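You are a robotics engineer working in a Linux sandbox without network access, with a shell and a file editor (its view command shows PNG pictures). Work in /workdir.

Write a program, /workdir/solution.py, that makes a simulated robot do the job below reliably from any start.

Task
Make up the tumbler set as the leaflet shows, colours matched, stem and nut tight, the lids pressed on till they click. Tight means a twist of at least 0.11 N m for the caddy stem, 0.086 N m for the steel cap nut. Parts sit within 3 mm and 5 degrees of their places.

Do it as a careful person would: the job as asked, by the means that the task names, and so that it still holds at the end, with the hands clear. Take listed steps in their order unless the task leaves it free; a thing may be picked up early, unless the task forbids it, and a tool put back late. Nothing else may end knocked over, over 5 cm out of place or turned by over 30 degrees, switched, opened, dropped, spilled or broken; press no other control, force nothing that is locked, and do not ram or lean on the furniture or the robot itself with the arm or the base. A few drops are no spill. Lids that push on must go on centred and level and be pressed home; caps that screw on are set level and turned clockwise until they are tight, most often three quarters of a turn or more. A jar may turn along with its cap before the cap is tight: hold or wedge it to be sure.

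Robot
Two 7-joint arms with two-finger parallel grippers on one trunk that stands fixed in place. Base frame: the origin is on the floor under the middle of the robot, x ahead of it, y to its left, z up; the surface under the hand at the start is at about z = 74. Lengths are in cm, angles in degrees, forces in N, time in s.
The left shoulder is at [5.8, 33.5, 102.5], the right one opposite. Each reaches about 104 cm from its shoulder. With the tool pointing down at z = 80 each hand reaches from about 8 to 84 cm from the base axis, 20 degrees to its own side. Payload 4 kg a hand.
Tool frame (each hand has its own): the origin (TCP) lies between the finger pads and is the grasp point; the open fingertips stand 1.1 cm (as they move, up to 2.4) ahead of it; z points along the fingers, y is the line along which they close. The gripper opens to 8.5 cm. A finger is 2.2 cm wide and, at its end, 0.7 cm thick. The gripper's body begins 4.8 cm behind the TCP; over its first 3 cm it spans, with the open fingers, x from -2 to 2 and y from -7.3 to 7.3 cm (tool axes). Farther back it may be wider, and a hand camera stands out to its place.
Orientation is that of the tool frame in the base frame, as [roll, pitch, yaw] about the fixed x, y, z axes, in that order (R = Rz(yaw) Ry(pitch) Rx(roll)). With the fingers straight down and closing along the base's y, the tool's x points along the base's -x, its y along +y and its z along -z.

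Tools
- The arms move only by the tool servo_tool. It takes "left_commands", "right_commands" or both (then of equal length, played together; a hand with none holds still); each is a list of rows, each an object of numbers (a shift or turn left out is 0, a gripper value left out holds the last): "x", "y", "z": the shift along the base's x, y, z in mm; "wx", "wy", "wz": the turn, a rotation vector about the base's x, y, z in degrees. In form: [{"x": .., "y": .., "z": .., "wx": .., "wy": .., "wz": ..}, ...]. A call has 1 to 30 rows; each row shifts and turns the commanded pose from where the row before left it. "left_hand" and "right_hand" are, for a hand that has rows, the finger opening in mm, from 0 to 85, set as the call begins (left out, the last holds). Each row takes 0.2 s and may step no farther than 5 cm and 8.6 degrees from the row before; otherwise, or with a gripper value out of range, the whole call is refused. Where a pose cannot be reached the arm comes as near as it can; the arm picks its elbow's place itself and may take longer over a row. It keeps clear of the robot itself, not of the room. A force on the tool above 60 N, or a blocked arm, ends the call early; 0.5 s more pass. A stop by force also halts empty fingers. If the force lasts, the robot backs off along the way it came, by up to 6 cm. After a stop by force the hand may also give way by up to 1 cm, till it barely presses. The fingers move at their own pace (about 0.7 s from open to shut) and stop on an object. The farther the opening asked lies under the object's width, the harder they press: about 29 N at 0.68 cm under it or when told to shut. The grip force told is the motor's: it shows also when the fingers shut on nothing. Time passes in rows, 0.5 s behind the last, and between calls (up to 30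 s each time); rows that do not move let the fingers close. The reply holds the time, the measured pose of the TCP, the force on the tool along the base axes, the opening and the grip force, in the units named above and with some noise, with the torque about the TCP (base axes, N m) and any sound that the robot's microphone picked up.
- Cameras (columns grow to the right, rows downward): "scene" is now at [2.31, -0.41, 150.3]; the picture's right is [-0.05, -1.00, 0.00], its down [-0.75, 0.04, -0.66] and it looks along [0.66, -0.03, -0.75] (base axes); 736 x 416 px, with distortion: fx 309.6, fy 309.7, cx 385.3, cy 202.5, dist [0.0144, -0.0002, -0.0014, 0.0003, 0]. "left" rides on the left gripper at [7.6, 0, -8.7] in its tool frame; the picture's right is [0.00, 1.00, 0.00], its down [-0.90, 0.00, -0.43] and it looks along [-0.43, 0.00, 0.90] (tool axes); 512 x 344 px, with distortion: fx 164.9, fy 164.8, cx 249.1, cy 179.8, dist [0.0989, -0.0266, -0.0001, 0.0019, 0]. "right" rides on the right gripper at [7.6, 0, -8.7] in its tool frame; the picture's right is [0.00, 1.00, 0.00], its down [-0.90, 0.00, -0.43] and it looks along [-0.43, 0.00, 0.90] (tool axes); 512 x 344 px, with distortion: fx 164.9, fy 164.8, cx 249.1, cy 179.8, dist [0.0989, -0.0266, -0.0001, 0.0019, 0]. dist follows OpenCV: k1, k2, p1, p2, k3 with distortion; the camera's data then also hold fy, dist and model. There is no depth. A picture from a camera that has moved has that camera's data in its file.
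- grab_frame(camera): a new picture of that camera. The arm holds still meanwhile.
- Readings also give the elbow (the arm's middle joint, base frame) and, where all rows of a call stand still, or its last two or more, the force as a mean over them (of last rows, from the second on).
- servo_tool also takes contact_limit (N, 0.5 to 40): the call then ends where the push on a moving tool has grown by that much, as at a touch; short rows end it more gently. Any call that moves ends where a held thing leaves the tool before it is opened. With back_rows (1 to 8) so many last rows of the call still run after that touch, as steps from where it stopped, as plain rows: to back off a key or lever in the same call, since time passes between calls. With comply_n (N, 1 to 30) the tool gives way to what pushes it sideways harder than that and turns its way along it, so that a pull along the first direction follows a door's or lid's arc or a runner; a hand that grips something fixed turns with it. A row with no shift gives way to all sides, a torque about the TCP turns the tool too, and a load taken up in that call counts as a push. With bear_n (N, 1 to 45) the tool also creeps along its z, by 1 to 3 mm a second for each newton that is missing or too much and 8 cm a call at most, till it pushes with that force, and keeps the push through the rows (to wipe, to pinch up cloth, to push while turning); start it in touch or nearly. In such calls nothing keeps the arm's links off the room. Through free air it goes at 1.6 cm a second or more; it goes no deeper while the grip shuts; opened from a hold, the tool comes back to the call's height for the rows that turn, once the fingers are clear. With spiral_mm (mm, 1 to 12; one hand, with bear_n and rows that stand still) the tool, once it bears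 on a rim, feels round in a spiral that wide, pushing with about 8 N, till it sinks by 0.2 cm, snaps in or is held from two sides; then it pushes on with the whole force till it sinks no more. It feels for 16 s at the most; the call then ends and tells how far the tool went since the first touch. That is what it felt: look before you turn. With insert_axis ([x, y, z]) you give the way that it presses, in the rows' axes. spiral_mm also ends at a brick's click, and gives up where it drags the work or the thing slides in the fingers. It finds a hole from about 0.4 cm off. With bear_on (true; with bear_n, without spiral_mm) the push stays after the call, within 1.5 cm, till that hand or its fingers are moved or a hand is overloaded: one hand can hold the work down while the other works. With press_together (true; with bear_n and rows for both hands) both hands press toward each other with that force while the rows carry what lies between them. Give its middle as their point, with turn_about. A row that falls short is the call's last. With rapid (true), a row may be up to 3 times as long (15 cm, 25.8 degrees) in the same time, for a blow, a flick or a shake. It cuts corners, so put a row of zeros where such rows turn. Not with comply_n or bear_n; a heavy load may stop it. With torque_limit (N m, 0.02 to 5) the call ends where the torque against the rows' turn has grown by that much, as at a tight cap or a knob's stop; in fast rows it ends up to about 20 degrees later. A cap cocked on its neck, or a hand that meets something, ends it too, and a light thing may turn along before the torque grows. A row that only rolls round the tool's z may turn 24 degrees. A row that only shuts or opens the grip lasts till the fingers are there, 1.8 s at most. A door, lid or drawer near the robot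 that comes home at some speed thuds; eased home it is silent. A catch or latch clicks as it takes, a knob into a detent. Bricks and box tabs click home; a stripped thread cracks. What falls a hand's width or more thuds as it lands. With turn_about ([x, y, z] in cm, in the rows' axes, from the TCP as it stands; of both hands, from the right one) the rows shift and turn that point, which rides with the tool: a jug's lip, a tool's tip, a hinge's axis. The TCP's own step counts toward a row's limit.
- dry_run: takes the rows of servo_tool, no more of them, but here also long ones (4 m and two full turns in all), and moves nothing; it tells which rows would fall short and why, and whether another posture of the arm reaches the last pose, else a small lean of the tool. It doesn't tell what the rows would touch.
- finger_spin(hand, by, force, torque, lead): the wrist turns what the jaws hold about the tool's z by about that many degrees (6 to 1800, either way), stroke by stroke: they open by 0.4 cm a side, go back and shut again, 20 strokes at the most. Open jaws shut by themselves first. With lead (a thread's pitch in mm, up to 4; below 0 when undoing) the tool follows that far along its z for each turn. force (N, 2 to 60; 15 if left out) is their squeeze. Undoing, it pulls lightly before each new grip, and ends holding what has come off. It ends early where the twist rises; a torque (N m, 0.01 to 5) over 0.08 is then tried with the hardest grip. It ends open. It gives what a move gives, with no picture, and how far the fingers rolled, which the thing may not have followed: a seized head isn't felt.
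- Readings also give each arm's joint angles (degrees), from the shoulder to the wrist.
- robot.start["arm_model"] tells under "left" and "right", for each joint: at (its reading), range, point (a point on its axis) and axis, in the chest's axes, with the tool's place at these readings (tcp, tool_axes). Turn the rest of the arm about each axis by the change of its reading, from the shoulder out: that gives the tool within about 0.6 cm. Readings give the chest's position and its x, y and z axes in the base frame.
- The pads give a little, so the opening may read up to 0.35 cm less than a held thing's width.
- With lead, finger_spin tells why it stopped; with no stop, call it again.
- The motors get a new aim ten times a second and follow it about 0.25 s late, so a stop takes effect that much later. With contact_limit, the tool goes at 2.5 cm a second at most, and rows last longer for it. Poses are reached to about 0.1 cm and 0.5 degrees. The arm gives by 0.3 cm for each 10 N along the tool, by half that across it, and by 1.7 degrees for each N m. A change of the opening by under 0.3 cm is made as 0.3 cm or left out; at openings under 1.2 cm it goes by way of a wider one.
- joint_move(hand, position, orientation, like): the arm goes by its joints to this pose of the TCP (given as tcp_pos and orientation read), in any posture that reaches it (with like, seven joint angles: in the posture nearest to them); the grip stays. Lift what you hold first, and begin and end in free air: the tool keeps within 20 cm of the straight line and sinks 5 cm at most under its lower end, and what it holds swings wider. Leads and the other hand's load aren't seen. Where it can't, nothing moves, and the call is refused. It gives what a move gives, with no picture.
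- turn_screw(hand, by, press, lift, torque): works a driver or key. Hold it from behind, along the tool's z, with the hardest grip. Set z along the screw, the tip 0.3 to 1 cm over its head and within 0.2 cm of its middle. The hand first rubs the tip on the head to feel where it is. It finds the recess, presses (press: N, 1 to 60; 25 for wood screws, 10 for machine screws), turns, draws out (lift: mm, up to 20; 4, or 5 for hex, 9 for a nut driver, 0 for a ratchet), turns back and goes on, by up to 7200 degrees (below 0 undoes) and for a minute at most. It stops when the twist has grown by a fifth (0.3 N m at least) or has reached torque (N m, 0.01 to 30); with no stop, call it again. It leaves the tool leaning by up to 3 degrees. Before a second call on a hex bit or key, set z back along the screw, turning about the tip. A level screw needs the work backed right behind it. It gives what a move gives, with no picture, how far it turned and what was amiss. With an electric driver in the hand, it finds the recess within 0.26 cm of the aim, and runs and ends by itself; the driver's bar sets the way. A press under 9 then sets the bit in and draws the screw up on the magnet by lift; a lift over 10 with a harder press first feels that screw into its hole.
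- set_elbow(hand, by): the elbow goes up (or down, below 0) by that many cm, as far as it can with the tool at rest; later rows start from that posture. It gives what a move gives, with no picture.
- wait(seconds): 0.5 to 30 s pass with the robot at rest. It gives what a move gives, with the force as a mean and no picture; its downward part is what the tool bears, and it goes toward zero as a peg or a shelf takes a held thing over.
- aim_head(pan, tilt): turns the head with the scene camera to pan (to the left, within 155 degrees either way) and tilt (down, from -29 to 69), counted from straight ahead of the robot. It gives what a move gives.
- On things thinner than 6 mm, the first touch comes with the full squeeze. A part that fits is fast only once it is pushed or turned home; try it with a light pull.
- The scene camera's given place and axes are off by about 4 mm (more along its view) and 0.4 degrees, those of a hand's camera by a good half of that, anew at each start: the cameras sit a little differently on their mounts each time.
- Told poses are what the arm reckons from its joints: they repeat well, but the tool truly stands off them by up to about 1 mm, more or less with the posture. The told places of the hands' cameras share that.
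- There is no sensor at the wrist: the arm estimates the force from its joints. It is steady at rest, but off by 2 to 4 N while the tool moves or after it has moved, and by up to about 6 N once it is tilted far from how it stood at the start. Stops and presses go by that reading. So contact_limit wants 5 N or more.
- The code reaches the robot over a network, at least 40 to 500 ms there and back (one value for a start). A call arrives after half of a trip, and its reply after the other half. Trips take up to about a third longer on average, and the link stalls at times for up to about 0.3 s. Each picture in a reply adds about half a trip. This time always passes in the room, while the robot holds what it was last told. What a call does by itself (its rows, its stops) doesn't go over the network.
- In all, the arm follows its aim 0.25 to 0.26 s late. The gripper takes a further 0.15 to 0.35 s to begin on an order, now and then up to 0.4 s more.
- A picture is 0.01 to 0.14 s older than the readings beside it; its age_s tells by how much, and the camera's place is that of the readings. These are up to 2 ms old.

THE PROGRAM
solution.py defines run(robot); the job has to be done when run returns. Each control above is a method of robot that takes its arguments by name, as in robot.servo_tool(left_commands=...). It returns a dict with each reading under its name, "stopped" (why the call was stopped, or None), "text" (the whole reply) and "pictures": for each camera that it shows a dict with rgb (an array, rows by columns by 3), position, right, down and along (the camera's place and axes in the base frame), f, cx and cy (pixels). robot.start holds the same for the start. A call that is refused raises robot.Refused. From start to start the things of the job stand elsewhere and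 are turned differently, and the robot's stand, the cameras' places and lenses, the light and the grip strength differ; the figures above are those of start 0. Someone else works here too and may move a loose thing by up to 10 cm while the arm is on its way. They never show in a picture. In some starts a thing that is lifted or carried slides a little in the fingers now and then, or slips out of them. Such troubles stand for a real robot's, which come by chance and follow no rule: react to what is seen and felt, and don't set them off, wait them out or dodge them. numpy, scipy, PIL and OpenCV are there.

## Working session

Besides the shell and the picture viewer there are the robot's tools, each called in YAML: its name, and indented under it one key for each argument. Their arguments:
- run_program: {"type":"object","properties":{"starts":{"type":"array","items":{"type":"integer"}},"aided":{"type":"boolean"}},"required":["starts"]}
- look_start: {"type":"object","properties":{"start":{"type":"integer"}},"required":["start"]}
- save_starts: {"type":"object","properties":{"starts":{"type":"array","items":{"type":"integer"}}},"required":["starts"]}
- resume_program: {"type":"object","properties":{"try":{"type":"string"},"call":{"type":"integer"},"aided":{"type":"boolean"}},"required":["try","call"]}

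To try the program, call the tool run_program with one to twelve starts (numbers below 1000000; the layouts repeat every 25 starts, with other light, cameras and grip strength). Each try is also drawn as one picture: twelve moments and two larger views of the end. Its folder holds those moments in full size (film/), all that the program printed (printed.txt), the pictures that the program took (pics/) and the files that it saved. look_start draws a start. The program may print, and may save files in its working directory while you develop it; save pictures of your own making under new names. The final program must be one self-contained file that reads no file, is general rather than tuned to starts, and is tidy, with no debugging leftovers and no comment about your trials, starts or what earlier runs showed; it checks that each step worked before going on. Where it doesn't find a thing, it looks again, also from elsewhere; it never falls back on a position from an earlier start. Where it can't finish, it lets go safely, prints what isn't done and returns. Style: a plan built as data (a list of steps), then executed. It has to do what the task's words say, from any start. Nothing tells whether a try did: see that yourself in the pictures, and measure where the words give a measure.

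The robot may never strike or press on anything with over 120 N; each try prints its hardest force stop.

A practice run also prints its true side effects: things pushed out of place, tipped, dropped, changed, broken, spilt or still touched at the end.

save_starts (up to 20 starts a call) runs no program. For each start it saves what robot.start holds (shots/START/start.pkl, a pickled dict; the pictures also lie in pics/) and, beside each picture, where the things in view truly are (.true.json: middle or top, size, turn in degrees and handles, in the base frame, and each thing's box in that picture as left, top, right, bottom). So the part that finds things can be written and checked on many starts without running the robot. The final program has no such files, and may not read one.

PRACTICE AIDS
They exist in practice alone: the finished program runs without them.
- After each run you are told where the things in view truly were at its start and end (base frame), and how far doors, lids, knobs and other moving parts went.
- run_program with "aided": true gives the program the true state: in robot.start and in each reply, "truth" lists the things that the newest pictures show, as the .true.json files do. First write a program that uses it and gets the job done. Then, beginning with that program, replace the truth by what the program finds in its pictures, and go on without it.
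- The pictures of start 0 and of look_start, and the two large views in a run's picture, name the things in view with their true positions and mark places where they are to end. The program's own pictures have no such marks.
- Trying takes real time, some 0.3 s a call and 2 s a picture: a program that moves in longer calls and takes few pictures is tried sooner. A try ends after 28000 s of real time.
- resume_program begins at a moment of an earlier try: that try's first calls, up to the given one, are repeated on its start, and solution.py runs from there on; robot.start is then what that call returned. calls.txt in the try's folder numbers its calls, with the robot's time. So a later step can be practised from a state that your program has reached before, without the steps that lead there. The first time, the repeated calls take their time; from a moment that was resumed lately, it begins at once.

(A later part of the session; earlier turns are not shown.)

```bash
cd /workdir && sed -n 1720,2120p solution.py
```

```text
            place = places[amount.argmax()]
            amount[flat(places - place) < 3 + part.shape.height / 2] = 0
            yield place

    def likely_places(self, view, part):
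        """Where a lost part may be, to judge by a view.

        Steel shows badly, so it is also sought under the place where it was last seen; the nut may only glint. The stem
        does not show on the caddy.
        """
        places = list(islice(self.patches(view, part), 2))
        if part.colour == "steel" and part.last_seen is not None:
            places.insert(0 if part.kind == "straw" else 1, np.r_[part.last_seen[:2], TRAY_RIM])
        if part.kind == "nut" and (pose := self.glinting(view)):
            places.insert(1, np.r_[pose.pos[:2], TRAY_RIM])
        return places + [self.caddy.pose.pos] * (part.kind == "stem")

    def nut_places(self, near):
        """Where the nut may rest near a place: on the table or a flat part, or high up on the grip or its thread."""
        if near[2] > CADDY_TOP + 5:
            places = grid(steps(2.1, 0.15), steps(2.1, 0.15), [0]) + near
            places[flat(places - near) < 1.1] = near + UP * FITTINGS["nut"].proud
            return places
        places = grid(steps(3.6, 0.15), steps(3.6, 0.15), [0]) + near
        places[:, 2] = self.room().floor(places, 0.0)
        for other in self.loose():
            if other.kind in ("lid", "grip"):
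                places[flat(places - other.middle) < other.shape.radius, 2] = other.middle[2] + other.shape.height / 2
        return places

    def measure_fallen(self, views, part, place, guess):
        """The best fit of a part that lies in any way near a place."""
        room = self.room()
        if part.kind == "straw":
            return measure_straw(views, part, place, guess, room)
        if part.kind == "nut":
            return measure_nut(views, part, self.nut_places(place), room.things)
        poses = poses_by_colour(views, part, self.coloured(), place) + [guess]
        if part.kind == "stem" and flat(place - self.caddy.pose.pos) < CADDY_HALF:
            poses += poses_by_edges([view.without(self.caddy.bands[-1:]) for view in views], part, self.caddy.pose.pos)
        return at_rest(views, part, measure_anyhow(views, part, poses, room.things), room)

    def spot_near(self, view, part, within):
        """Where a standing part shows best near its place, how well, and the other things that count in the view."""
        others = [thing for thing in self.things(part) if flat(thing.pose.pos - part.pose.pos) > 1.0]
        return *spot(view, part, list(self.trays.values()), others, part.pose.pos, within), others

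    def sighted(self, view, part, within=1.2, needed=0.55):
        """How well the outline of a standing part fits near its place, where it is then put; 0 if it does not show."""
        pose, score, others = self.spot_near(view, part, within)
        if not score > needed:
            return 0.0
        fit = measure([view], part, pose, others=others, search=0.6)
        part.pose = fit.pose if fit.good else pose
        return max(fit.support, 0.01)

    def note_moves(self, view, *but):
        """Follow any coloured part that a view shows to have left its place; one near by that has gone is lost."""
        for part in self.loose(*but):
            if part.colour in TINTS and part.kind != "holder" and not part.studied:
                score = self.spot_near(view, part, 1.2)[1]
                if score < 0.2 and not self.sighted(view, part, 11.0, 0.8):
                    if part.colour in COLOURS and flat(part.pose.pos - view.eye) < 20:
                        part.lose()

    def caddy_sighted(self, view):
        """Whether the caddy, with what is fitted to it, shows at or near its place; if so it is measured anew."""
        caddy, others = self.caddy, self.loose()
        for shift, step, swing in ((0.3, 0.1, 2), (1.8, 0.2, 24)):
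            near = steps(shift, step)
            changes = grid(near, near, [0], [0], [0], steps(swing, 2))
            rough = best_match([view], caddy, caddy.pose, changes, others=others)[0]
            fit = measure([view], caddy, rough, LYING_FLAT, others)
            needed = np.interp(len(caddy.parts), [3, 4, 10], [0.75, 0.6, 0.5])
            caddy.missed = not (fit.support > needed and fit.points > 40)
            if not caddy.missed:
                caddy.move_to(fit.pose)
                break
        return not caddy.missed

    def knocked_out(self, view, part):
        """Whether a fitted part's colour is gone from its seat while the caddy is in its place; if so it is lost."""
        share = colour_share(view, part, self.things(part))
        if not share < 0.3:
            return False
        pose = part.pose
        self.caddy.parts.remove(part)
        part.lose()
        if self.caddy_sighted(view):
            return True
        part.pose = pose
        self.caddy.parts.append(part)
        return False


# ----------------------------------------------------------------------------------------------
# How the parts are handled
# ----------------------------------------------------------------------------------------------

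@dataclass(frozen=True)
class Fitting:
    """How a kind of part is held and where it goes.

    The jaws take it by `diameter`, or by up to `give` less, between the heights `lowest` and `top`, with one of the
    `leans`. When fitted, its foot is `seat` above the caddy's top, having gone `depth` into or over the part of the
    kind `base`. Until it is screwed or pressed home, it stands `proud` of its seat.
    """
    diameter: float
    lowest: float
    top: float
    leans: tuple
    seat: float
    depth: float
    base: str = None
    proud: float = 0.0
    give: float = 0.0

    def hold_at(self, height, bite, lean):
        """The part's pose in the tool frame when the fingertips go `bite` past a height on its axis."""
        return Stance.aimed(UP * height, tip_reach(self.diameter) - bite, 0, lean).pose.inverse()

    def hold(self, lean):
        """The usual hold at a lean."""
        tips = self.lowest + 1.1 * abs(math.sin(math.radians(lean)))
        bite = min(1.5, (self.top - tips) / 2 / math.cos(math.radians(lean)))
        return self.hold_at(tips + bite * math.cos(math.radians(lean)), bite, lean)

    def odd_holds(self, part):
        """For each lean and height, the holds that get enough of the part between the pads, as (worth, hold)."""
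        ends = [z for radius, *ends in part.shape.sections if radius > part.shape.radius - 0.25 for z in ends]
        bottom, top, tip = min(ends), max(ends), tip_reach(self.diameter)
        core, skin = UP * np.arange(bottom + 0.05, top, 0.1)[:, None], replace(part, pose=Pose(np.zeros(3))).skin()
        levels = [(bottom + top) / 2 + steps(1, 0.33)] if top - bottom < 3 else np.arange(top - 1.8, 1.5, -2.7)[:, None]
        for lean, heights in product(steps(180 if part.pose.tilt > 110 else 130, 10), levels):
            holds = []
            for height, bite in grid(heights, BITES):
                hold = self.hold_at(height, bite, lean)
                along, _, ahead = hold.place(core).T
                pinched = (abs(along) < 1.0) & (ahead < tip - 0.15) & (ahead > tip - 3)
                if (pinched.sum() > 3 and hold.place(skin)[:, 2].min() > -4.3
                        and any(clears(part, hold, sign * part.pose.tilt) for sign in (1, -1))):
                    firm = min(0.1 * pinched.sum(), 1.6) + 0.6 * min(tip - ahead[pinched].mean(), 1.3)
                    holds.append((firm - 0.3 * abs(along[pinched].mean()) - abs(lean) / 60
                                  - abs(height - (bottom + top) / 2) / 15, hold))
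            yield sorted(holds, key=lambda entry: -entry[0])

    def serves(self, hold):
        """Whether a hold is fit for putting the part in: it leans about as usual and leaves the foot free."""
        lowest = hold.local(hand_corners(self.diameter)[:8])[:, 2].min()
        return (min(self.leans) - 14 < lean_of(hold) < max(self.leans) + 8
                and lowest > min(self.lowest, self.depth) - 0.3)


FITTINGS = {
    "stem": Fitting(1.8, 11.7, 15.0, (0, 8, 15, 25), -0.1, 1.2, proud=0.5),
    "grip": Fitting(4.4, 0.3, 1.8, (0, 10, 20), 14.9, 2.9, "stem"),
    "nut": Fitting(1.94, 0.4, 1.3, (0,), 16.7, 1.1, "stem", proud=0.6),
    "boot": Fitting(5.0, 1.2, 2.6, (12, 18, 24), -1.0, 1.0, give=1.6),
    "tumbler": Fitting(4.2, 6.5, 9.5, (10, 18, 26, 0), -0.6, 2.2, "boot"),
    "lid": Fitting(4.4, 0.65, 1.7, (0, 8, 15, 22), 8.2, 0.7, "tumbler", proud=0.1),
    "straw": Fitting(1.2, 11.0, 14.2, (20, 10, 30, 0, -10, 40, 55), -0.1, 10.0, "lid", give=0.4),
}
BITES = (1.3, 0.9, 0.45, 0.2, -0.1, -0.35, -0.6)
THREADS = {"stem": (0.125, 1330), "nut": (0.1, 2030)}  # pitch, and the degrees for which the thread surely runs free
SCREW_PRESS = 8.0
STROKE, LONG_STEP, SHORT_STEP = 270.0, 90.0, 16.0
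CUP_PRESSES, LID_PRESSES = (12, 20), (20, 30, 38, 45)
PRESSING_WIDTH = 1.3
# Where else to aim after a miss, along and across the pads.
MISSES = ((0, 0), (0, 0), (-0.15, 0), (0.15, 0), (0, 0.15), (0, -0.15), (-0.33, 0), (0.33, 0))
SLACK, TIGHT_SLACK = 1.8, 1.0
LIFT = 4.0
DRAGS, DRAG_PRESS = (5.0, 3.0, 1.8), 6.0
HOVER = 1.5
CLEAR_HEIGHT = 90.0
ELBOW_ROOM = 14.0
PARKED = (42.0, 52.0, 104.0)
PARKED_JOINTS = (-75, 34, -79, 89, 33, 84, 130)
USUAL_ROLL = 130.0
WORKING_X = 58.0
CALIBRATION_VIEWS = ((12, 0, 5), (5, 0, 30), (7, 55, 10), (7, 110, 0))


def reaches(room, arm, stances, width, rise, target, roll=USUAL_ROLL):
    """Those of the stances to which a hand can come down by `rise`, as (merit, stance), the best first.

    A good one has room round the hand and within its reach, shows the target to the camera, and is near the `roll`.
    """
    found = []
    for stance in stances:
        if abs(stance.lean) > 85 or abs(stance.bank) > 31:
            continue
        ease = min(arm.chain.ease(stance), arm.chain.ease(stance.raised(rise + 1)))
        if ease > 0 and abs(arm.chain.roll(stance)) < 162:
            gaps = np.array([room.hand_gap(stance.raised(height), width) for height in np.linspace(0, rise, 4)])
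            gap, above_floor = gaps.min(axis=0)
            if gap > 0.3 and above_floor > 0.12:
                sight = room.in_sight(target + 2 * ring(8), stance.raised(rise).pose.place(arm.seat.pos))
                strain = abs(arm.chain.roll(stance) - roll) / 700 + abs(stance.bank) / 30
                strain += sum(stance.raised(rise).apart(bump) < 5 for bump in arm.bumps)
                found.append((min(gap, 1.6) + 0.15 * min(ease, 4) + sight - strain, stance))
    return sorted(found, key=lambda entry: -entry[0])


def pressing_stances(point, width, leans):
    """Stances all round that have the fingertips on a point; their lower edge, if the hand leans."""
    stances = [Stance.aimed(point, tip_reach(width), azimuth, lean) for lean in leans for azimuth in range(0, 360, 10)]
    return [stance.shifted(-1.1 * np.sign(stance.lean) * stance.pose.rot[:, 0]) for stance in stances]


def opening(part):
    """How wide the jaws come for a part: narrowly if it has been studied, since it may lie close to something."""
    return FITTINGS[part.kind].diameter + (TIGHT_SLACK if part.studied else SLACK)


def clears(part, hold, tilt):
    """Whether the hand stays off a level surface on which the held part rests at a tilt."""
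    stance = Stance.holding(hold, part.shape.resting(np.zeros(3), 0, tilt), 0)
    return abs(stance.lean) < 75 and stance.pose.place(hand_corners(FITTINGS[part.kind].diameter))[:, 2].min() > 0.08


def resting_sides(part):
    """The sides on which a part may be set down, the most useful first."""
    return ("side", "foot") if part.kind == "straw" else ("foot", "side", "head")


def landing_tilts(part, hold, side):
    """The tilts from which a held part drops onto its foot, side or head, chosen to spare the hand a steep lean.

    A slender part is set down squarely, and on its foot only if the camera sees its length.
    """
    lean, middle, slender = abs(lean_of(hold)), part.shape.height / 2, part.shape.slender
    tipping = max(math.degrees(math.atan2(radius, middle - bottom))
                  for radius, bottom, _ in part.shape.sections if bottom < middle)
    if side == "foot" and slender:
        tilts = [0.0] if lean_of(hold) > -25 else []
    elif side == "foot":
        tilts = sorted({np.clip(lean - 32, 0, share * tipping) for share in (0.45, 0.85)})
    elif side == "side":
        tilts = [part.shape.lying if slender else np.clip(lean - 50, 75, 105)] if lean > (35 if slender else 65) else []
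    else:
        tilts = [180.0] if lean > 145 else []
    return [-math.copysign(tilt, lean_of(hold)) for tilt in tilts]


class Job:
    def __init__(self, robot):
        self.link = Link(robot)
        self.arms = [Arm(self.link, side) for side in ("left", "right")]
        self.bench = Bench()

    # -- moving about

    def way(self, arm, choices, rise):
        """The corners of a free way to `rise` above the first of the stances that a hand can get to, or None."""
        room, goals = self.bench.room(arm.load), [stance.raised(rise) for stance in choices]
        goals = [goal for goal in goals
                 if arm.chain.ease(goal) > 0 and abs(arm.chain.roll(goal)) < 166 and room.gap(arm.hand, goal) > 0.05]
        return next(filter(None, (room.route(arm.hand, Stance.of(arm.aim), goal) for goal in goals[:4])), None)

    def go(self, arm, choices, rise=0.0):
        """Take a hand to `rise` above the first of the stances that it can get to; returns that stance."""
        for other in self.arms:
            if other is not arm or other.flipped and not other.load:
                self.park(other)
        corners = self.way(arm, choices, rise)
        if corners is None:
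            raise Trouble(f"the {arm.side} hand finds no free way")
        arm.sweep(corners)
        arm.settle(corners[-1], within=0.3)
        return arm.near_turn(corners[-1].raised(-rise))

    def park(self, arm):
        """Take a hand aside, out of the other's way and the scene camera's view, and into its usual posture."""
        def follow_route(goal):
            corners = self.bench.room(arm.load).route(arm.hand, Stance.of(arm.aim), goal)
            if corners:
                arm.sweep(corners)

        parked = Stance(np.array(PARKED) * [1, arm.chain.outward, 1], 180 + 45 * arm.chain.outward, 0)
        if arm.flipped and arm.pose.pos[2] < 99:
            follow_route(replace(arm.stance, pos=np.r_[arm.pose.pos[:2] - [3, 0], PARKED[2]], lean=0, bank=0))
        elif not arm.flipped and np.linalg.norm(arm.pose.pos - parked.pos) > 3:
            follow_route(parked)
        if arm.flipped or np.linalg.norm(arm.pose.pos - parked.pos) > 3:
            if arm.pose.pos[2] < 99:
                raise Trouble(f"the {arm.side} hand finds no way aside")
            arm.swing_to(parked, PARKED_JOINTS)

    def set_jaws(self, arm, widths, stance):
        """Set an empty hand to the first of some openings for which there is room, both here and at a stance."""
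        room = self.bench.room()
        for width in widths:
            if all(min(room.hand_gap(at, width)) > 0.25 for at in (arm.stance, stance)):
                return arm.jaws(width)

    def nearest_arm(self, place):
        return min(self.arms, key=lambda arm: flat(arm.pose.pos - place))

    def arm_for(self, place):
        """The arm that holds something, else the one on whose side a place is."""
        return min(self.arms, key=lambda arm: (not arm.load, flat(arm.chain.shoulder - place)))

    # -- looking over the table

    def scene_view(self):
        for arm in self.arms:
            self.park(arm)
        return View(self.link.picture("scene"))

    def survey(self):
        """Take in the whole table from the head."""
        bench = self.bench = Bench()
        view = self.scene_view()
        caddy = find_caddy(view)
        if caddy is None:
            raise Trouble("the caddy is not to be seen")
        bench.caddy.pose = caddy.pose
        bench.caddy.colours = ring_colours(view, bench.caddy)
        for arm in self.arms:
            tray = find_tray(view, bench.caddy, arm.chain.outward)
            if tray:
                bench.trays[arm.side] = tray
        bench.place_holders(view)
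        bench.search(view)
        bench.fill_stands()

    def calibrate(self, arm):
        """Find how the hand's camera sits on its mount, from several views of the caddy's rings."""
        caddy, views = self.bench.caddy, []
        inward = unit((arm.chain.shoulder - caddy.pose.pos) * [1, 1, 0])
        for height, swing, lean in CALIBRATION_VIEWS:
            self.go(arm, [Stance(caddy.pose.pos + back * inward + UP * height, 180 + arm.chain.outward * swing, lean)
                          for back in (2, 5, 8, 11)])
            views.append(arm.look())
        fit = measure_mount(views, caddy)
        if fit.support < 0.8:
            raise Trouble("the caddy's rings are not where they were seen")
        arm.mount, arm.balance = views[0].told.inverse() @ views[0].pose, views[0].balance
        return Pose(np.r_[fit.pose.pos[:2], CADDY_TOP], turn(UP * fit.pose.yaw))

    def look_down(self, arm, y):
        """A view of the table from high above a place along it."""
        self.go(arm, [Stance(np.array([x, y + aside * arm.chain.outward, 100.0]), 180 + 15 * arm.chain.outward, 12)
                      for aside, x in grid([0, 8, 16], [63, 58, 53])])
        return arm.look()

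    def look_over(self, arm):
        """Look down on an arm's side of the table and place what stands there."""
        bench = self.bench
        tray = bench.trays.get(arm.side)
        middle = tray.pos[1] if tray else bench.caddy.pose.pos[1] + 28 * arm.chain.outward
        view = self.look_down(arm, middle)
        tray = find_tray(view, bench.caddy, arm.chain.outward)
        if tray:
            bench.trays[arm.side] = tray
            bench.place_holders(view)
        for part in bench.loose():
            if part.kind not in ("straw", "pin") and not part.studied and abs(part.pose.pos[1] - middle) < 30:
                bench.sighted(view, part, 1.8)
        bench.note_moves(view)
        bench.search(view)
        return view

    def get_bearings(self):
        """Find the kit, calibrate the hand cameras on it, and draw the caddy near."""
        left, right = self.arms
        self.survey()
        bench, pose = self.bench, self.calibrate(right)
        shift = pose.pos - bench.caddy.pose.pos
        for part in bench.loose():
            part.pose = part.pose.shifted(shift)
        bench.trays = {side: tray.shifted(shift) for side, tray in bench.trays.items()}
        bench.caddy.pose = pose
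        view = self.look_over(right)
        bench.fill_stands()
        bench.part("nut").pose = bench.glinting(view)
        self.draw_caddy_near(right)
        self.calibrate(left)
        self.look_over(left)

    def check_caddy(self, arm):
        view = arm.look()
        if not self.bench.caddy_sighted(view):
            raise Trouble("the caddy is not where it was")
        return view

    def draw_caddy_near(self, arm):
        """Pinch the wood between the near wells and slide the caddy to where the hands reach over it upright."""
        caddy = self.bench.caddy

        def pinch():
            return Stance.aimed(caddy.pose.place([-4.4, 0, -0.7]), tip_reach(4.1), 180 + caddy.pose.yaw, lean)

        if caddy.pose.pos[0] < WORKING_X + 1.5:
            return
        lean = 20 if caddy.parts else 0
        arm.jaws(5.3)
        self.go(arm, [pinch()], LIFT)
        self.check_caddy(arm)
        stance, shift = pinch(), np.array([WORKING_X - caddy.pose.pos[0], 0, 0])
```

```bash
cd /workdir && sed -n 2120,2490p solution.py
```

```text
        stance, shift = pinch(), np.array([WORKING_X - caddy.pose.pos[0], 0, 0])
        arm.settle(stance.raised(1.5), 0.15)
        arm.glide(stance, 0.5, contact_limit=8)
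        arm.jaws(3.3)
        arm.glide(stance.shifted(shift), 0.8)
        arm.jaws(5.3)
        caddy.move_to(caddy.pose.shifted(shift))
        arm.settle(stance.shifted(shift).raised(5), 0.3)
        self.check_caddy(arm)

    # -- finding what has gone from its place

    def lookouts(self, part):
        """Views of the table: from above where a part was last seen or the caddy, over each side, and from the head."""
        place = self.bench.caddy.pose.pos if part.last_seen is None else part.last_seen
        yield self.look_down(self.arm_for(place), place[1])
        for arm in self.arms:
            yield self.look_over(arm)
        yield self.scene_view()

    def viewpoints(self, arm, place, azimuth, height):
        """Easy stances, about so high above a place, from which a hand sees it from about an azimuth; the best first.

        The lower the hand, the more it leans, so as to see things from the side.
        """
        stances = [Stance.aimed(place, (height + more) / math.cos(math.radians(lean)), azimuth + swing, lean)
                   for more, swing, lean in grid([0, 5, 10], steps(30, 15), steps(30, 15))]
        stances = [stance for stance in stances if arm.chain.ease(stance) > 1.5 and abs(arm.chain.roll(stance)) < 145]
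        found = reaches(self.bench.room(), arm, stances, OPEN, 0, place)
        slant = 15 if height > 7 else 30
        found.sort(key=lambda entry: entry[1].pos[2] / 15 + abs(entry[1].lean - slant) / 80 - entry[0])
        return [stance for _, stance in found]

    def look_round(self, place, height):
        """The arm that best gets round a place, and its views from up to three sides."""
        def sides_for(arm):
            sides = (self.viewpoints(arm, place, 180 + side * arm.chain.outward, height) for side in (0, 120, -120))
            return list(filter(None, sides))

        arm, sides = max(((arm, sides_for(arm)) for arm in self.arms),
                         key=lambda entry: len(entry[1]) - flat(entry[0].chain.shoulder - place) / 200)
        views = []
        for choices in sides:
            if self.way(arm, choices, 0):
                self.go(arm, choices)
                if arm.width < OPEN - 0.3:
                    arm.jaws(OPEN)
                views.append(arm.look())
        return arm, views

    def tell_ends(self, arm, part, views):
        """Make sure which end of a cup is open, if need be by looking along it, and put its pose right."""
        others = self.bench.things(part)
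        for along in sorted((part.pose.axis, -part.pose.axis), key=lambda along: along[0]):
            if abs(top_is_open(views, part, others)) < 0.05:
                choices = self.viewpoints(arm, part.middle + along * part.shape.height / 2, bearing_of(along), 6)
                if choices:
                    self.go(arm, choices)
                    views.append(arm.look())
        if top_is_open(views, part, others) < 0:
            part.pose = measure_anyhow(views, part, [part.flipped], others).pose

    def study(self, part, place):
        """Measure the part at a place from several sides, however it lies; returns whether it is there."""
        guess, height, views = Pose(place), part.shape.height + 3, []
        for _ in range(2):
            arm, more = self.look_round(place, max(height, 6 if part.kind == "nut" else 8))
            views += more
            if not views:
                return False
            fit = self.bench.measure_fallen(views, part, place, guess)
            found = replace(part, pose=fit.pose)
            if not fit.good or flat(found.middle - place) < 3.5 and part.kind != "straw":
                break
            guess, place = fit.pose, np.r_[found.middle[:2], place[2]]
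            height = found.skin()[:, 2].max() + 4 - place[2]
        if not (fit.good and (fit.support > 0.55 or part.elusive) and self.bench.room().admits(found, views)):
            return False
        part.pose, part.studied = fit.pose, True
        if part.kind in CUPS:
            self.tell_ends(arm, part, views)
        elif part.kind == "grip" and fit.pose.tilt > 90:
            part.pose = part.flipped
        return True

    def find(self, part, seat=None):
        """Look for a part that has no pose: on its seat if it was last seen over that, then wherever its colour shows.

        The nut may have stayed anywhere on the grip. It shows badly on its thread, but is felt there when gripped.
        """
        bench, tried = self.bench, []
        if seat is not None and part.last_seen is not None and part.last_seen[2] > seat[2]:
            apart = flat(part.last_seen - seat)
            if apart < (4 if part.kind == "nut" else 2) and self.study(part, seat):
                return
            if apart < 2 and part.kind == "nut":
                part.pose = Pose(seat + UP * FITTINGS[part.kind].proud)
                return
        for view in self.lookouts(part):
            bench.note_moves(view)
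            for place in bench.likely_places(view, part):
                if part.pose is None and all(flat(place - other) > 3 for other in tried):
                    tried.append(place)
                    self.study(part, place)
            if part.pose:
                return
        part.elusive = True

    def find_caddy_again(self):
        bench = self.bench
        view = self.look_down(self.arm_for(bench.caddy.pose.pos), bench.caddy.pose.pos[1])
        if not bench.caddy_sighted(view):
            before, found = bench.caddy.pose, find_caddy(view)
            bench.caddy.move_to(found.pose if found else before)
            if not bench.caddy_sighted(view):
                bench.caddy.move_to(before)
                raise Trouble("the caddy is not to be found")

    # -- picking up and putting down

    def reachable(self, arm, part, stances, width, place, rise, roll):
        """The stances at which a hand can take or leave a part on a place, as (merit, stance), the best first."""
        stacked = [other for other in self.bench.parts if other.pose and flat(other.pose.pos - place) < 1.0]
        return reaches(self.bench.room(part, *stacked), arm, stances, width, rise,
                       place + UP * min(FITTINGS[part.kind].top, rise), roll)

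    def takings(self, arm, part, hold, pose, roll=USUAL_ROLL):
        """The reachable stances round its axis that get a hold on a part at a pose; those that failed count less."""
        level = turn(UP * bearing_of(pose.axis)) @ turn([0, pose.tilt, 0])
        stances = [Stance.of(Pose(pose.pos, level @ turn(UP * spin)) @ hold.inverse()) for spin in range(0, 360, 10)]
        width = opening(replace(part, studied=part.studied and pose is part.pose))
        found = [(merit - sum(stance.apart(other) < 2.5 for other in part.fumbled), stance)
                 for merit, stance in self.reachable(arm, part, stances, width, pose.pos, LIFT, roll)]
        return sorted(found, key=lambda entry: -entry[0])

    def leavings(self, arm, part, hold, place, rise, tilt=0.0, roll=USUAL_ROLL):
        """The reachable stances in which a held part touches down on a place."""
        stances = [Stance.holding(hold, part.shape.resting(place, azimuth, tilt), azimuth)
                   for azimuth in range(0, 360, 10)]
        return self.reachable(arm, part, stances, FITTINGS[part.kind].diameter + SLACK, place, rise, roll)

    def landings(self, arm, part, hold, side):
        """The ways in which a hand can set a part down on one of its sides, as (free spot, tilt, stances).

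        A part that is laid down does not point away from the robot, so that it can be stood up from there.
        """
        def lies_well(stance):
            lying = part.shape.resting(spot + UP, bearing_of((stance.pose @ hold).axis), 90)
            return lying.axis[0] < 0.35 and room.part_gap(replace(part, pose=lying)) > 0.95

        room, tilts = self.bench.room(part), landing_tilts(part, hold, side)
        spots = self.free_spots(part, min(part.shape.height / 2, 4.5) if side == "side" else 0) if tilts else []
        for tilt, spot in product(tilts, spots[:20] + spots[20::6]):
            stances = [stance for _, stance in self.leavings(arm, part, hold, spot + 0.3 * UP, HOVER, tilt)
                       if side != "side" or lies_well(stance)]
            if side == "side" and part.shape.slender:
                yield from ((spot, tilt, [stance]) for stance in stances[::3])
            elif len(stances) > 1:
                yield spot, tilt, stances

    def free_spots(self, part, reach):
        """Level places with room for a part, or for a thing of some reach, those handiest for both arms first."""
        bench, room, reach = self.bench, self.bench.room(part), max(reach, part.shape.radius, 2.0)
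        spots = grid(np.arange(52.0, 76, 2), bench.caddy.pose.pos[1] + np.arange(-44.0, 45, 2), [0])
        spots[:, 2] = room.floor(spots)
        level = np.all([room.floor(spots + (reach + 1.5) * spoke) == spots[:, 2] for spoke in ring(12)], axis=0)
        tall = room.points[room.points[:, 2] > TRAY_RIM + 0.1]
        return sorted((spot for spot in spots[level & (spots[:, 2] <= TRAY_FLOOR)]
                       if flat(tall - spot).min() > reach + 2.5 and flat(room.points - spot).min() > reach + 1.5),
                      key=lambda spot: max(flat(spot - arm.chain.shoulder) for arm in self.arms))

    def can_carry(self, arm, part, hold, take, leave):
        hand = Hand(arm.chain, FITTINGS[part.kind].diameter, part, hold)
        return self.bench.room(part).route(hand, take.raised(LIFT), leave) is not None

    def choose_grasp(self, part, pose, goal, rise):
        """The arm, the hold and its stances that take a part from a pose straight to `rise` above a place; or None.

        It is a usual hold, unless the part is slender and has fallen over.
        """
        fitting, fallen, choices = FITTINGS[part.kind], part.shape.slender and pose.tilt > 20, []
        holds = [(-0.12 * rank, fitting.hold(lean)) for rank, lean in enumerate(fitting.leans)]
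        if fallen:
            holds += [(worth - 3, hold) for group in fitting.odd_holds(replace(part, pose=pose))
                      for worth, hold in group[:2] if fitting.serves(hold)]
        for arm, (worth, hold) in product(self.arms, holds):
            leaving = self.takings(arm, part, hold, pose) and self.leavings(arm, part, hold, goal, rise)
            taking = leaving and self.takings(arm, part, hold, pose, arm.chain.roll(leaving[0][1]))
            if len(taking) > (0 if fallen else 1) and len(leaving) > 1:
                choices.append((worth + taking[:2][-1][0] + leaving[1][0], arm, hold, taking, leaving[0][1]))
        for _, arm, hold, taking, leave in sorted(choices, key=lambda choice: -choice[0])[:4]:
            if self.can_carry(arm, part, hold, taking[0][1], leave.raised(rise)):
                return arm, hold, [stance for _, stance in taking]
        return None

    def best_taking(self, arm, part, holds):
        """The first of a few of these holds that a hand can get on a part, as (merit, arm, hold, stances); or None."""
        for worth, hold in holds[::len(holds) // 6 + 1]:
            taking = self.takings(arm, part, hold, part.pose)
            if taking:
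                return worth + taking[0][0] - abs(taking[0][1].lean) / 90, arm, hold, [stance for _, stance in taking]
        return None

    def choose_detour(self, part):
        """The arm, any hold and its stances that take a part to a free spot, if possible to stand there; or None."""
        fitting = FITTINGS[part.kind]
        usual, odd = [[(-lean / 80, fitting.hold(lean))] for lean in (0, 10, 20, 30)], list(fitting.odd_holds(part))
        for groups, side in [(groups, side) for side in resting_sides(part) for groups in (usual, odd)]:
            groups = [[(worth, hold) for worth, hold in holds
                       if any(clears(part, hold, tilt) for tilt in landing_tilts(part, hold, side))]
                      for holds in groups]
            choices = filter(None, (self.best_taking(arm, part, holds) for holds in groups for arm in self.arms))
            for _, arm, hold, stances in sorted(choices, key=lambda choice: -choice[0])[:12]:
                ends = (leavings[0].raised(HOVER) for *_, leavings in islice(self.landings(arm, part, hold, side), 2))
                if any(self.can_carry(arm, part, hold, stances[0], end) for end in ends):
                    return arm, hold, stances
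        return None

    def sight_before_taking(self, arm, part):
        """Measure a part from just above; returns whether it is still at its place. If in doubt, it is lost."""
        bench, view, before = self.bench, arm.look(), part.pose
        bench.note_moves(view, part)
        if part.studied:
            freedom = Freedom((0.2, 0.2, 0.05, 1, 1, 1), pivot=UP * part.shape.height / 2)
            fit = measure([view], part, before, freedom, bench.things(part))
            part.pose, seen = fit.pose if fit.good else before, fit.support > 0.3 or fit.points < 20
        elif part.kind == "straw":
            fit = measure([view], part, before, Freedom((1, 1, 0.001, 2, 2, 0.001)), bench.things(part), 0.5)
            part.pose, seen = fit.pose, fit.good
        else:
            support = bench.sighted(view, part) or bench.sighted(view, part, 11.0, 0.75)
            seen = support > (0 if part.kind == "nut" or flat(part.pose.pos - before.pos) > 1.0 else 0.5)
        if not seen:
            part.lose()
        return seen and flat(part.pose.pos - before.pos) < 1.0

    def grip(self, arm, part, stance):
        """Come down to a stance and shut the jaws on a part; if that fails, the part has to be looked at again."""
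        fitting = FITTINGS[part.kind]
        try:
            arm.jaws(opening(part))
            arm.glide(stance.raised(0.5), 0.6, contact_limit=10)
            if arm.pose.pos[2] > stance.pos[2] + 0.9:
                raise Trouble(f"the fingers met something on their way to the {part.name}")
            arm.settle(stance)
            arm.jaws(0)
            if not fitting.diameter - fitting.give - 0.45 < arm.width < fitting.diameter + 0.3:
                part.misread += (part.pose,)
                raise Trouble(f"the jaws missed the {part.name}")
        except Trouble:
            part.fumbled += (stance,)
            part.lose()
            raise

    def grip_crosswise(self, arm, part, hold, stance):
        """Grip a part anew at right angles, which centres it between the pads both ways; returns the new stance."""
        part.pose = stance.pose @ hold
        arm.jaws(opening(part))
        arm.rise(LIFT)
        stances = [other for _, other in self.takings(arm, part, hold, part.pose, arm.read("joint angles")[6])]
        stances.sort(key=lambda other: abs(other.pose.rot[:, 1] @ stance.pose.rot[:, 1]) // 0.25)
        stance = self.go(arm, stances, LIFT)
        self.grip(arm, part, stance)
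        return stance

    def pick(self, part, arm, hold, stances):
        """Take a part from one of the stances and lift it, unless it turns out to have been moved."""
        fitting, before = FITTINGS[part.kind], part.pose
        self.set_jaws(arm, (OPEN, opening(part)), stances[0].raised(LIFT))
        stance = self.go(arm, stances, LIFT)
        if not self.sight_before_taking(arm, part):
            return
        stance = arm.near_turn(Stance.of(part.pose @ before.inverse() @ stance.pose))
        if part.kind == "straw" and part.pose.tilt > 60:
            room = self.bench.room(part)
            deeper = next(stance.raised(-more) for more in (0.25, 0.12, 0.0)
                          if not more or min(room.hand_gap(stance.raised(-more), opening(part))) > 0.15)
            stance, hold = deeper, deeper.pose.inverse() @ stance.pose @ hold
        spread = (0.2, 0.03, 0.2, 0.3, 2.0) if part.studied else (0.3, 0.03, 0.001, 0.001, 0.001)
        self.grip(arm, part, stance)
        if part.kind == "nut" and abs(lean_of(hold)) < 1:
            jaws, stance = stance.pose.rot[:, 1], self.grip_crosswise(arm, part, hold, stance)
            spread = (0.03 + 0.3 * abs(jaws @ stance.pose.rot[:, 1]), 0.03, 0.001, 0.001, 0.001)
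        part.squash = min(1.0, (arm.width + 0.1) / fitting.diameter) if part.kind == "boot" else 1.0
        arm.load, arm.hold, arm.held_width, part.turned = part, arm.pose.inverse() @ stance.pose @ hold, arm.width, 0.0
        arm.hold.pos[1] = 0.0
        fit = self.measure_load(arm, arm.look(), spread, slid=part.studied)
        if part.studied and fit.support < 0.28 and fit.points >= 40:
            self.let_go(arm, None, opening(part))
            raise Trouble(f"the {part.name} is not between the pads as it should be")
        arm.play(stance.line_to(stance.raised(1.0), 0.3) + stance.raised(1.0).line_to(stance.raised(LIFT), 0.6))

    def drags(self, part):
        """The ways to draw a lying part along its length with the shut fingertips, as (arm, stances, shift).

        Those that lead away from the caddy come first, and of them the long ones.
        """
        room, along = self.bench.room(part), unit(part.pose.axis * [1, 1, 0])
        along *= math.copysign(1, along @ (part.middle - self.bench.caddy.pose.pos))
        for shift in along * grid([1, -1], DRAGS).prod(axis=1)[:, None]:
            moved = replace(part, pose=part.pose.shifted(shift))
            if moved.middle[0] > TABLE_FRONT + 2 and room.part_gap(moved) > -0.5:
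                for arm, height in product(self.arms, np.linspace(0.7, part.shape.height - 0.7, 11)):
                    top = part.pose.place(UP * height) + UP * part.shape.radius
                    stances = [stance for stance in pressing_stances(top, 0, (0, 15, 35, 55))
                               if all(room.hand_gap(stance.shifted(share * shift), 0)[0] > 0.3 for share in (0, 1, 0.5))
                               and arm.chain.ease(stance.shifted(shift)) > 0]
                    yield arm, [stance for _, stance in reaches(room, arm, stances, 0, 2.0, top)], shift

    def drag_out(self, part):
        """Drag a slender part out of a narrow place, after which it has to be found again; returns whether it can."""
        for arm, stances, shift in self.drags(part):
            if stances:
                arm.jaws(0)
            if self.way(arm, stances, 2.0):
                arm.glide(self.go(arm, stances, 2.0).raised(-0.6), 0.15, contact_limit=5)
                arm.glide(arm.stance.shifted(shift), 0.3, bear_n=DRAG_PRESS, insert_axis=[0, 0, -1])
                part.pose = part.pose.shifted(shift)
                part.lose()
                arm.rise(2.0)
                return True
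        return False

    def make_room(self, part, shifted):
        """Pick up a neighbour of a part that is not among those `shifted` already; returns whether there is one."""
        for other in sorted(self.bench.loose(part, *shifted), key=lambda other: flat(other.middle - part.middle)):
            if other.kind in FITTINGS and not other.shape.slender and flat(other.middle - part.middle) < ELBOW_ROOM - 2:
                choice = self.choose_detour(other)
                if choice:
                    self.pick(other, *choice)
                    return True
        return False

    def take(self, part, goal, rise, shifted):
        """Pick a part up, if possible so that it can go straight to the goal.

        If it is hemmed in, come down a little beside it, so that the jaws draw it clear; or drag it out; or make room.
        """
        pose, choice = part.pose, self.choose_grasp(part, part.pose, goal, rise)
        for aside in (0, 0.4, -0.4) if part.studied and 60 < pose.tilt < 120 else (0,):
            part.pose = pose.shifted(aside * unit(np.cross(UP, pose.axis)))
            choice, part.pose = choice or self.choose_detour(part), pose
        if choice:
            self.pick(part, *choice)
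        elif not (part.shape.slender and 60 < pose.tilt < 120 and self.drag_out(part) or self.make_room(part, shifted)):
            part.lose()
            raise Trouble(f"neither hand can take the {part.name}")

    def can_deliver(self, arm, goal, rise):
        """Whether a hand holds its part in a way that is fit for putting it in, and can get to the goal with it."""
        return (FITTINGS[arm.load.kind].serves(arm.hold)
                and self.way(arm, [stance for _, stance in self.leavings(arm, arm.load, arm.hold, goal, rise)], rise))

    def fetch(self, part, goal, rise):
        """Get a part into a hand that can take it to the goal and return that arm; None if it turns out to be there."""
        shifted = []
        for _ in range(20):
            arm = next((arm for arm in self.arms if arm.load), None)
            if arm and arm.load is not part:
                shifted.append(arm.load)
                self.put_down(arm, lambda pose: part.pose is None or flat(pose.pos - part.middle) > ELBOW_ROOM)
            elif arm and self.can_deliver(arm, goal, rise):
                return arm
            elif arm:
                self.put_down(arm, lambda pose: self.choose_grasp(part, pose, goal, rise))
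            elif part.pose is None:
                self.find(part, goal)
                if part.pose is None:
                    raise Trouble(f"the {part.name} is not to be found")
            elif self.bench.lost():
                other = self.bench.lost()[0]
```

```bash
cd /workdir && sed -n 2490,2851p solution.py
```

```text
                other = self.bench.lost()[0]
                self.find(other)
                other.last_seen = None
            elif np.linalg.norm(part.pose.pos - goal - UP * FITTINGS[part.kind].proud) < 0.4 and part.pose.tilt < 4:
                return None
            else:
                self.take(part, goal, rise, shifted)
        raise Trouble(f"the {part.name} does not get into a hand")

    def measure_load(self, arm, view, spread=(0.1, 0.03, 0.1, 0.3, 1.0), slid=False):
        """Measure how the held part sits between the pads: along them, across them, in height and in tilt.

        If it may have `slid`, it is also looked for farther from where it sat; but not a straw, which is seen too much
        along its length for that.
        """
        part, tool = arm.load, view.hand[0]
        freedom, others = between_pads(part, tool, spread), self.bench.things(part, self.bench.caddy)
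        fit = measure([view], part, part.pose, freedom, others)
        if slid and part.kind != "straw":
            slides = grid(steps(0.9, 0.15), [0], np.arange(-1.5, 0.7, 0.15), [0], steps(16, 1), [0])
            start = best_match([view], part, part.pose, slides, freedom, others)[0]
            far = measure([view], part, start, replace(freedom, spread=(0.3, 0.03, 0.3, 0.3, 3, 0.001)), others)
            fit = far if far.support > max(fit.support + 0.2, 0.55) and far.points >= 50 else fit
        if fit.good:
            part.pose, arm.hold = fit.pose, tool.inverse() @ fit.pose
        return fit

    def let_go(self, arm, foot, width=None):
        """Open the jaws and leave the part standing on a place; without one, it has to be found again."""
        part, arm.load = arm.load, None
        part.lose()
        if foot is not None:
            part.pose = Pose(foot)
        arm.jaws(width or opening(part))

    def put_down(self, arm, suits=lambda pose: True):
        """Set the held part down on a free spot, if possible upright and in a pose that suits."""
        def suitable(spot, tilt, stances):
            return suits(part.shape.resting(spot, stances[0].azimuth, tilt) if part.shape.slender else Pose(spot))

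        part = arm.load
        landings = (landing for side in resting_sides(part) for fussy in (True, False)
                    for landing in islice(self.landings(arm, part, arm.hold, side), 40)
                    if not fussy or suitable(*landing))
        spot, tilt, stances = next((landing for landing in landings if self.way(arm, landing[2], HOVER)), [None] * 3)
        if spot is None:
            raise Trouble(f"there is no place to set the {part.name} down")
        azimuth = self.go(arm, stances, HOVER).azimuth
        self.measure_load(arm, arm.look(), slid=True)
        stance = Stance.holding(arm.hold, part.shape.resting(spot, azimuth, tilt), azimuth)
        arm.settle(stance.raised(HOVER), 0.15)
        arm.glide(stance.raised(-0.8), 0.1, contact_limit=5)
        part.pose = arm.pose @ arm.hold
        self.let_go(arm, np.r_[part.pose.pos[:2], spot[2]] if abs(tilt) < 30 and part.kind != "nut" else None)
        arm.rise(LIFT)

    # -- fitting

    def fitted(self, kind, well):
        """The part of a kind that is fitted at a well, or in the middle if that is None."""
        caddy = self.bench.caddy
        middle = caddy.pose.pos if well is None else caddy.pose.place(WELLS[well])
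        return next((part for part in caddy.parts if part.kind == kind and flat(part.pose.pos - middle) < 2), None)

    def seat(self, kind, well):
        """Where the foot of a part is to end."""
        fitting, caddy = FITTINGS[kind], self.bench.caddy
        if fitting.base in SNUG:
            base = self.fitted(fitting.base, well)
            middle = base.pose.place(UP * (fitting.seat + fitting.depth - FITTINGS[base.kind].seat))
        else:
            middle = caddy.pose.pos if well is None else caddy.pose.place(WELLS[well])
        return np.r_[middle[:2], CADDY_TOP + fitting.seat]

    def part_for(self, kind, well):
        """The loose part that belongs at a well; of the straws, one that is in hand or astray, else the leftmost."""
        bench = self.bench
        if kind != "straw":
            return bench.part(kind, None if well is None else bench.caddy.colours[well])
        straws = [straw for straw in bench.of_kind(kind) if straw not in bench.caddy.parts]
        return max(straws, key=lambda straw: (any(arm.load is straw for arm in self.arms),
                                              straw.studied or straw in bench.lost(),
                                              straw.pose.pos[1] if straw.pose else -math.inf))

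    def measure_fitted(self, view, part, spread):
        """Measure a fitted part near its pose; returns whether it shows there."""
        freedom = Freedom((spread, spread, spread, 0.5, 0.5, 0.001))
        fit = measure([view], part, part.pose, freedom, self.bench.things(part), search=spread)
        if fit.good:
            part.pose = fit.pose
        return fit.good

    def find_foot(self, arm, lid, azimuth):
        """Hold a straw just over a lid, beside the hole, to see how it has swung between the pads."""
        straw, foot = arm.load, Pose(lid.pose.place(UP * (lid.shape.height + 0.5)) + turn(UP * azimuth) @ [0.6, 1.1, 0])
        for _ in range(4):
            arm.settle(Stance.holding(arm.hold, foot, azimuth), 0.15)
            view = arm.look()
            pose = measure_foot(view, straw, lid)
            arm.hold = view.hand[0].inverse() @ pose
            if flat(pose.pos - straw.pose.pos) < 0.35:
                break

    def line_up(self, arm, well, azimuth, miss):
        """Measure the held part and its seat, and hold it just over that seat, off by `miss`."""
        part, fitting, view = arm.load, FITTINGS[arm.load.kind], arm.look()
        base = fitting.base and self.fitted(fitting.base, well)
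        self.measure_load(arm, view, slid=True)
        if fitting.base in CUPS and self.bench.knocked_out(view, base):
            raise Trouble(f"the {base.name} has left its seat")
        if not self.bench.caddy_sighted(view):
            raise Trouble("the caddy is not where it was")
        if fitting.base in SNUG:
            self.measure_fitted(view, base, 0.08)
        if part.kind == "straw" and part.studied:
            self.find_foot(arm, base, azimuth)
        seated = Stance.holding(arm.hold, Pose(self.seat(part.kind, well) + turn(UP * azimuth)[:, :2] @ miss), azimuth)
        arm.settle(seated.raised(fitting.depth + 0.4))
        return seated

    def lower(self, arm, seated):
        """Lower the held part onto its seat; returns whether it went in, and if not, lifts it again.

        The grip has so little play on the rod that it may have to feel for it. A cup that has begun to go in and
        binds is pushed on, since it would take a boot along if it were lifted. A part that meets nothing has missed,
        except for a straw, which would have met the lid.
        """
        def short():
            return arm.pose.pos[2] - seated.pos[2] - fitting.proud

        part, fitting = arm.load, FITTINGS[arm.load.kind]
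        entered = seated.raised(max(fitting.depth - 1.0, fitting.proud - 0.5))
        if not arm.glide(entered, 0.15, contact_limit=6)["stopped"] and fitting.depth > 1.5:
            arm.glide(seated.raised(-0.4), 0.4, contact_limit=6)
        if part.kind == "grip" and short() > 0.8:
            arm.stay(2, bear_n=8, spiral_mm=8, insert_axis=[0, 0, -1])
        for force in CUP_PRESSES if part.kind in CUPS else ():
            if 0.25 < short() < fitting.depth - 0.22:
                arm.stay(8, bear_n=force, insert_axis=[0, 0, -1])
        if (short() > -0.3 or part.kind == "straw") and short() < min((fitting.depth - fitting.proud) / 2, 0.8):
            return True
        arm.rise(fitting.depth - fitting.proud - short() + HOVER)
        return False

    def insert(self, arm, well, rise):
        """Take the held part to its seat, leave it there, and see that it is in."""
        part = arm.load
        leaving = self.leavings(arm, part, arm.hold, self.seat(part.kind, well), rise, roll=arm.read("joint angles")[6])
        azimuth = self.go(arm, [stance for _, stance in leaving], rise).azimuth
        if not any(self.lower(arm, self.line_up(arm, well, azimuth, miss)) for miss in MISSES):
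            self.put_down(arm)
            raise Trouble(f"the {part.name} does not go in")
        self.let_go(arm, self.seat(part.kind, well) + UP * FITTINGS[part.kind].proud)
        arm.rise(3.0)
        if part.kind != "nut" and not self.measure_fitted(arm.look(), part, 0.15):
            part.lose()
            raise Trouble(f"the {part.name} is not in its seat")

    def fit(self, kind, well=None):
        """Bring a part to its seat; if the part that it goes into has been knocked out, that one first."""
        part, rise, base = self.part_for(kind, well), FITTINGS[kind].depth + HOVER, FITTINGS[kind].base
        if base and not self.fitted(base, well):
            self.fit(base, well)
        arm = self.fetch(part, self.seat(kind, well), rise)
        if arm:
            self.insert(arm, well, rise)
        self.bench.caddy.parts.append(part)

    def press_lid(self, well):
        """Press on the middle of a lid with the fingertips until it clicks."""
        lid = self.fitted("lid", well)
        arm = self.nearest_arm(lid.pose.pos)
        top = lid.pose.place(UP * lid.shape.height)
        stances = pressing_stances(top, PRESSING_WIDTH, (0, 8, 16))
        room = self.bench.room(lid, self.fitted("tumbler", well))
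        found = reaches(room, arm, stances, PRESSING_WIDTH, 2.0, top, arm.read("joint angles")[6])
        arm.jaws(PRESSING_WIDTH)
        found = sorted(found, key=lambda entry: 0.04 * entry[1].lean - entry[0])
        stance = self.go(arm, [entry[1] for entry in found], 2.0)
        self.check_caddy(arm)
        stance = stance.shifted(lid.pose.place(UP * lid.shape.height) - top)
        arm.settle(stance.raised(0.6), 0.15)
        arm.glide(stance.raised(-0.5), 0.15, contact_limit=5)
        short = arm.pose.pos[2] - stance.pos[2]
        for force in LID_PRESSES if abs(short) < 0.4 else ():
            if lid.clicked:
                break
            lid.clicked = "snap" in arm.stay(4, bear_n=force, insert_axis=[0, 0, -1])["text"]
        arm.rise(3.0)
        if not lid.clicked:
            raise Trouble(f"the {lid.name} does not click")

    # -- screwing

    def regrip(self, arm, part):
        """Wind the open hand back, and take the part on the caddy's middle again, upright and pressing on it."""
        def stance(rise):
            foot = self.bench.caddy.pose.pos + UP * (fitting.seat + rise)
            return Stance.holding(fitting.hold(0), Pose(foot), arm.stance.azimuth)

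        fitting = FITTINGS[part.kind]
        arm.glide(stance(1.1 + fitting.proud))
        arm.spin(150 + arm.chain.outward * arm.read("joint angles")[6])
        self.check_caddy(arm)
        arm.settle(stance(0.1))
        arm.spin(-8)
        arm.jaws(0)
        if arm.width < fitting.diameter - 0.5:
            self.bench.caddy.parts.remove(part)
            part.pose, part.last_seen = None, self.bench.caddy.pose.pos
        if abs(arm.width - fitting.diameter) > 0.3:
            arm.jaws(fitting.diameter + SLACK)
            raise Trouble(f"the {part.name} is not on its thread")
        arm.stay(3, bear_n=SCREW_PRESS)

    def stroke(self, arm, part):
        """Turn the held part clockwise, in short steps once the thread's free run is over, until something else gives.

        Returns how far the hand turned and what gave: "caddy" if that turned along, "grip" if the jaws slipped
        (at which the hand sinks faster than the thread), else None.
        """
        caddy, fitting, (pitch, free_run) = self.bench.caddy, FITTINGS[part.kind], THREADS[part.kind]
        yaw, turned, heights = caddy.pose.yaw, 0.0, [arm.pose.pos[2]]
        while turned < STROKE - SHORT_STEP:
            step = np.clip(free_run - part.turned, SHORT_STEP, min(LONG_STEP, STROKE - turned))
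            azimuth = arm.stance.azimuth
            arm.spin(-step, bear_n=SCREW_PRESS, torque_limit=0.5)
            step_made = max((azimuth - arm.stance.azimuth + 10) % 360 - 10, 5)
            turned, part.turned = turned + step_made, part.turned + step_made
            heights = (heights[-5:] if step == SHORT_STEP else heights[-1:]) + [arm.pose.pos[2] + pitch * turned / 360]
            proud = max(fitting.proud - pitch * part.turned / 360, 0)
            part.pose = Pose(caddy.pose.pos + UP * (fitting.seat + proud))
            self.check_caddy(arm)
            if wrap(yaw - caddy.pose.yaw) > 4:
                return turned, "caddy"
            if heights[0] - heights[-1] > (0.1 if step == SHORT_STEP else 0.2):
                return turned, "grip"
        return turned, None

    def screw_down(self, kind):
        """Turn a part on its thread until it is tight.

        The wrist's torque reading is too rough to tell. But it takes about twice the asked twist to make the
        pressed-down caddy turn along, or to make the hardest grip slip; a slip counts once it comes again at once.
        """
        if not self.fitted(kind, None):
            self.fit(kind)
        part, fitting, slipped = self.fitted(kind, None), FITTINGS[kind], False
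        if part.pose.pos[0] > WORKING_X + 4:
            self.draw_caddy_near(self.nearest_arm(part.pose.pos))
        stances = [Stance.holding(fitting.hold(0), Pose(part.pose.pos), azimuth) for azimuth in range(0, 360, 30)]
        arm = max(self.arms, key=lambda arm: min(arm.chain.ease(stances[0].raised(3)), 2)
                  - flat(arm.pose.pos - part.pose.pos) / 100)
        arm.jaws(fitting.diameter + SLACK)
        if flat(arm.pose.pos - part.pose.pos) > 2:
            self.go(arm, sorted(stances, key=lambda stance: abs(arm.chain.roll(stance))), LIFT)
        for _ in range(16):
            self.regrip(arm, part)
            turned, gave = self.stroke(arm, part)
            arm.jaws(fitting.diameter + SLACK)
            arm.rise(1.0)
            if gave == "caddy" or gave and slipped and turned < 7 * SHORT_STEP:
                break
            slipped = gave == "grip"
        else:
            raise Trouble(f"the {kind} does not get tight")
        arm.rise(3.0)
        if part.turned < THREADS[kind][1]:
            raise Trouble(f"the {kind} binds before it is down on its seat")
        part.pose = Pose(self.seat(kind, None))

    # -- getting clear

    def back_off(self):
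        """Let go of anything that is not a load, and lift the hands clear; high if it is not known where a thing is."""
        for arm in self.arms:
            arm.aim = arm.pose
            if not arm.load and arm.read("grasp_force") > 5 and arm.width > 0.2:
                arm.jaws(min(arm.width + SLACK, OPEN))
            if self.bench.room(arm.load).gap(arm.hand, arm.stance) < 1.5 and arm.chain.ease(arm.stance.raised(3)) > 0:
                arm.rise(3.0)
            roll = arm.read("joint angles")[6]
            unwound = replace(arm.stance, azimuth=arm.stance.azimuth + arm.chain.outward * math.copysign(30, roll))
            if abs(roll) > 168 and self.bench.room(arm.load).gap(arm.hand, unwound) > 1.0:
                arm.glide(unwound)
            rise = CLEAR_HEIGHT - arm.pose.pos[2]
            if (self.bench.lost() or self.bench.caddy.missed) and rise > 1:
                self.go(arm, [Stance.of(arm.aim).raised(share * rise) for share in (1, 0.7, 0.4, 0)])

    def recover(self, trouble):
        """Get ready to try a step again; if a hand was held up, things are not where they were thought to be."""
        self.back_off()
        if self.bench.caddy.missed:
            self.find_caddy_again()
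        if isinstance(trouble, Blocked) and all(arm.mount for arm in self.arms):
            for arm in self.arms:
                self.look_over(arm)

    def withdraw(self):
        """Set down whatever a hand still holds, and take both hands aside."""
        for arm in self.arms:
            if arm.load:
                self.put_down(arm)
        for arm in self.arms:
            self.park(arm)


# ----------------------------------------------------------------------------------------------
# The plan
# ----------------------------------------------------------------------------------------------

@dataclass(frozen=True)
class Step:
    aim: str
    action: object
    arguments: tuple = ()


WELL_NAMES = ("far left", "far right", "near right", "near left")
TRIES = 6


def make_plan():
    plan = [Step("find the kit and draw the caddy near", Job.get_bearings),
            Step("set the stem on its stud", Job.fit, ("stem",)),
            Step("screw the stem tight", Job.screw_down, ("stem",)),
            Step("slide the grip on", Job.fit, ("grip",)),
            Step("set the cap nut on", Job.fit, ("nut",)),
            Step("screw the cap nut tight", Job.screw_down, ("nut",))]
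    for kind in ("boot", "tumbler", "lid", "straw"):
        for well, name in enumerate(WELL_NAMES):
            plan.append(Step(f"put the {name} {kind} in", Job.fit, (kind, well)))
            if kind == "lid":
                plan.append(Step(f"press the {name} lid till it clicks", Job.press_lid, (well,)))
    return plan + [Step("take the hands away", Job.withdraw)]


def carry_out(job, step):
    """Try a step until it works; returns whether it did."""
    setback = None
    for _ in range(TRIES):
        try:
            if setback:
                job.recover(setback)
            step.action(job, *step.arguments)
            return True
        except Trouble as trouble:
            setback = trouble
            print(f"{step.aim}: {trouble}")
    return False


def run(robot):
    job, plan = Job(robot), make_plan()
    for index, step in enumerate(plan):
        if not carry_out(job, step):
            job.bench.caddy.missed = False
            carry_out(job, plan[-1])
            print("Not done:", "; ".join(left.aim for left in plan[index:]))
            return
    print("The tumbler set is made up.")
```

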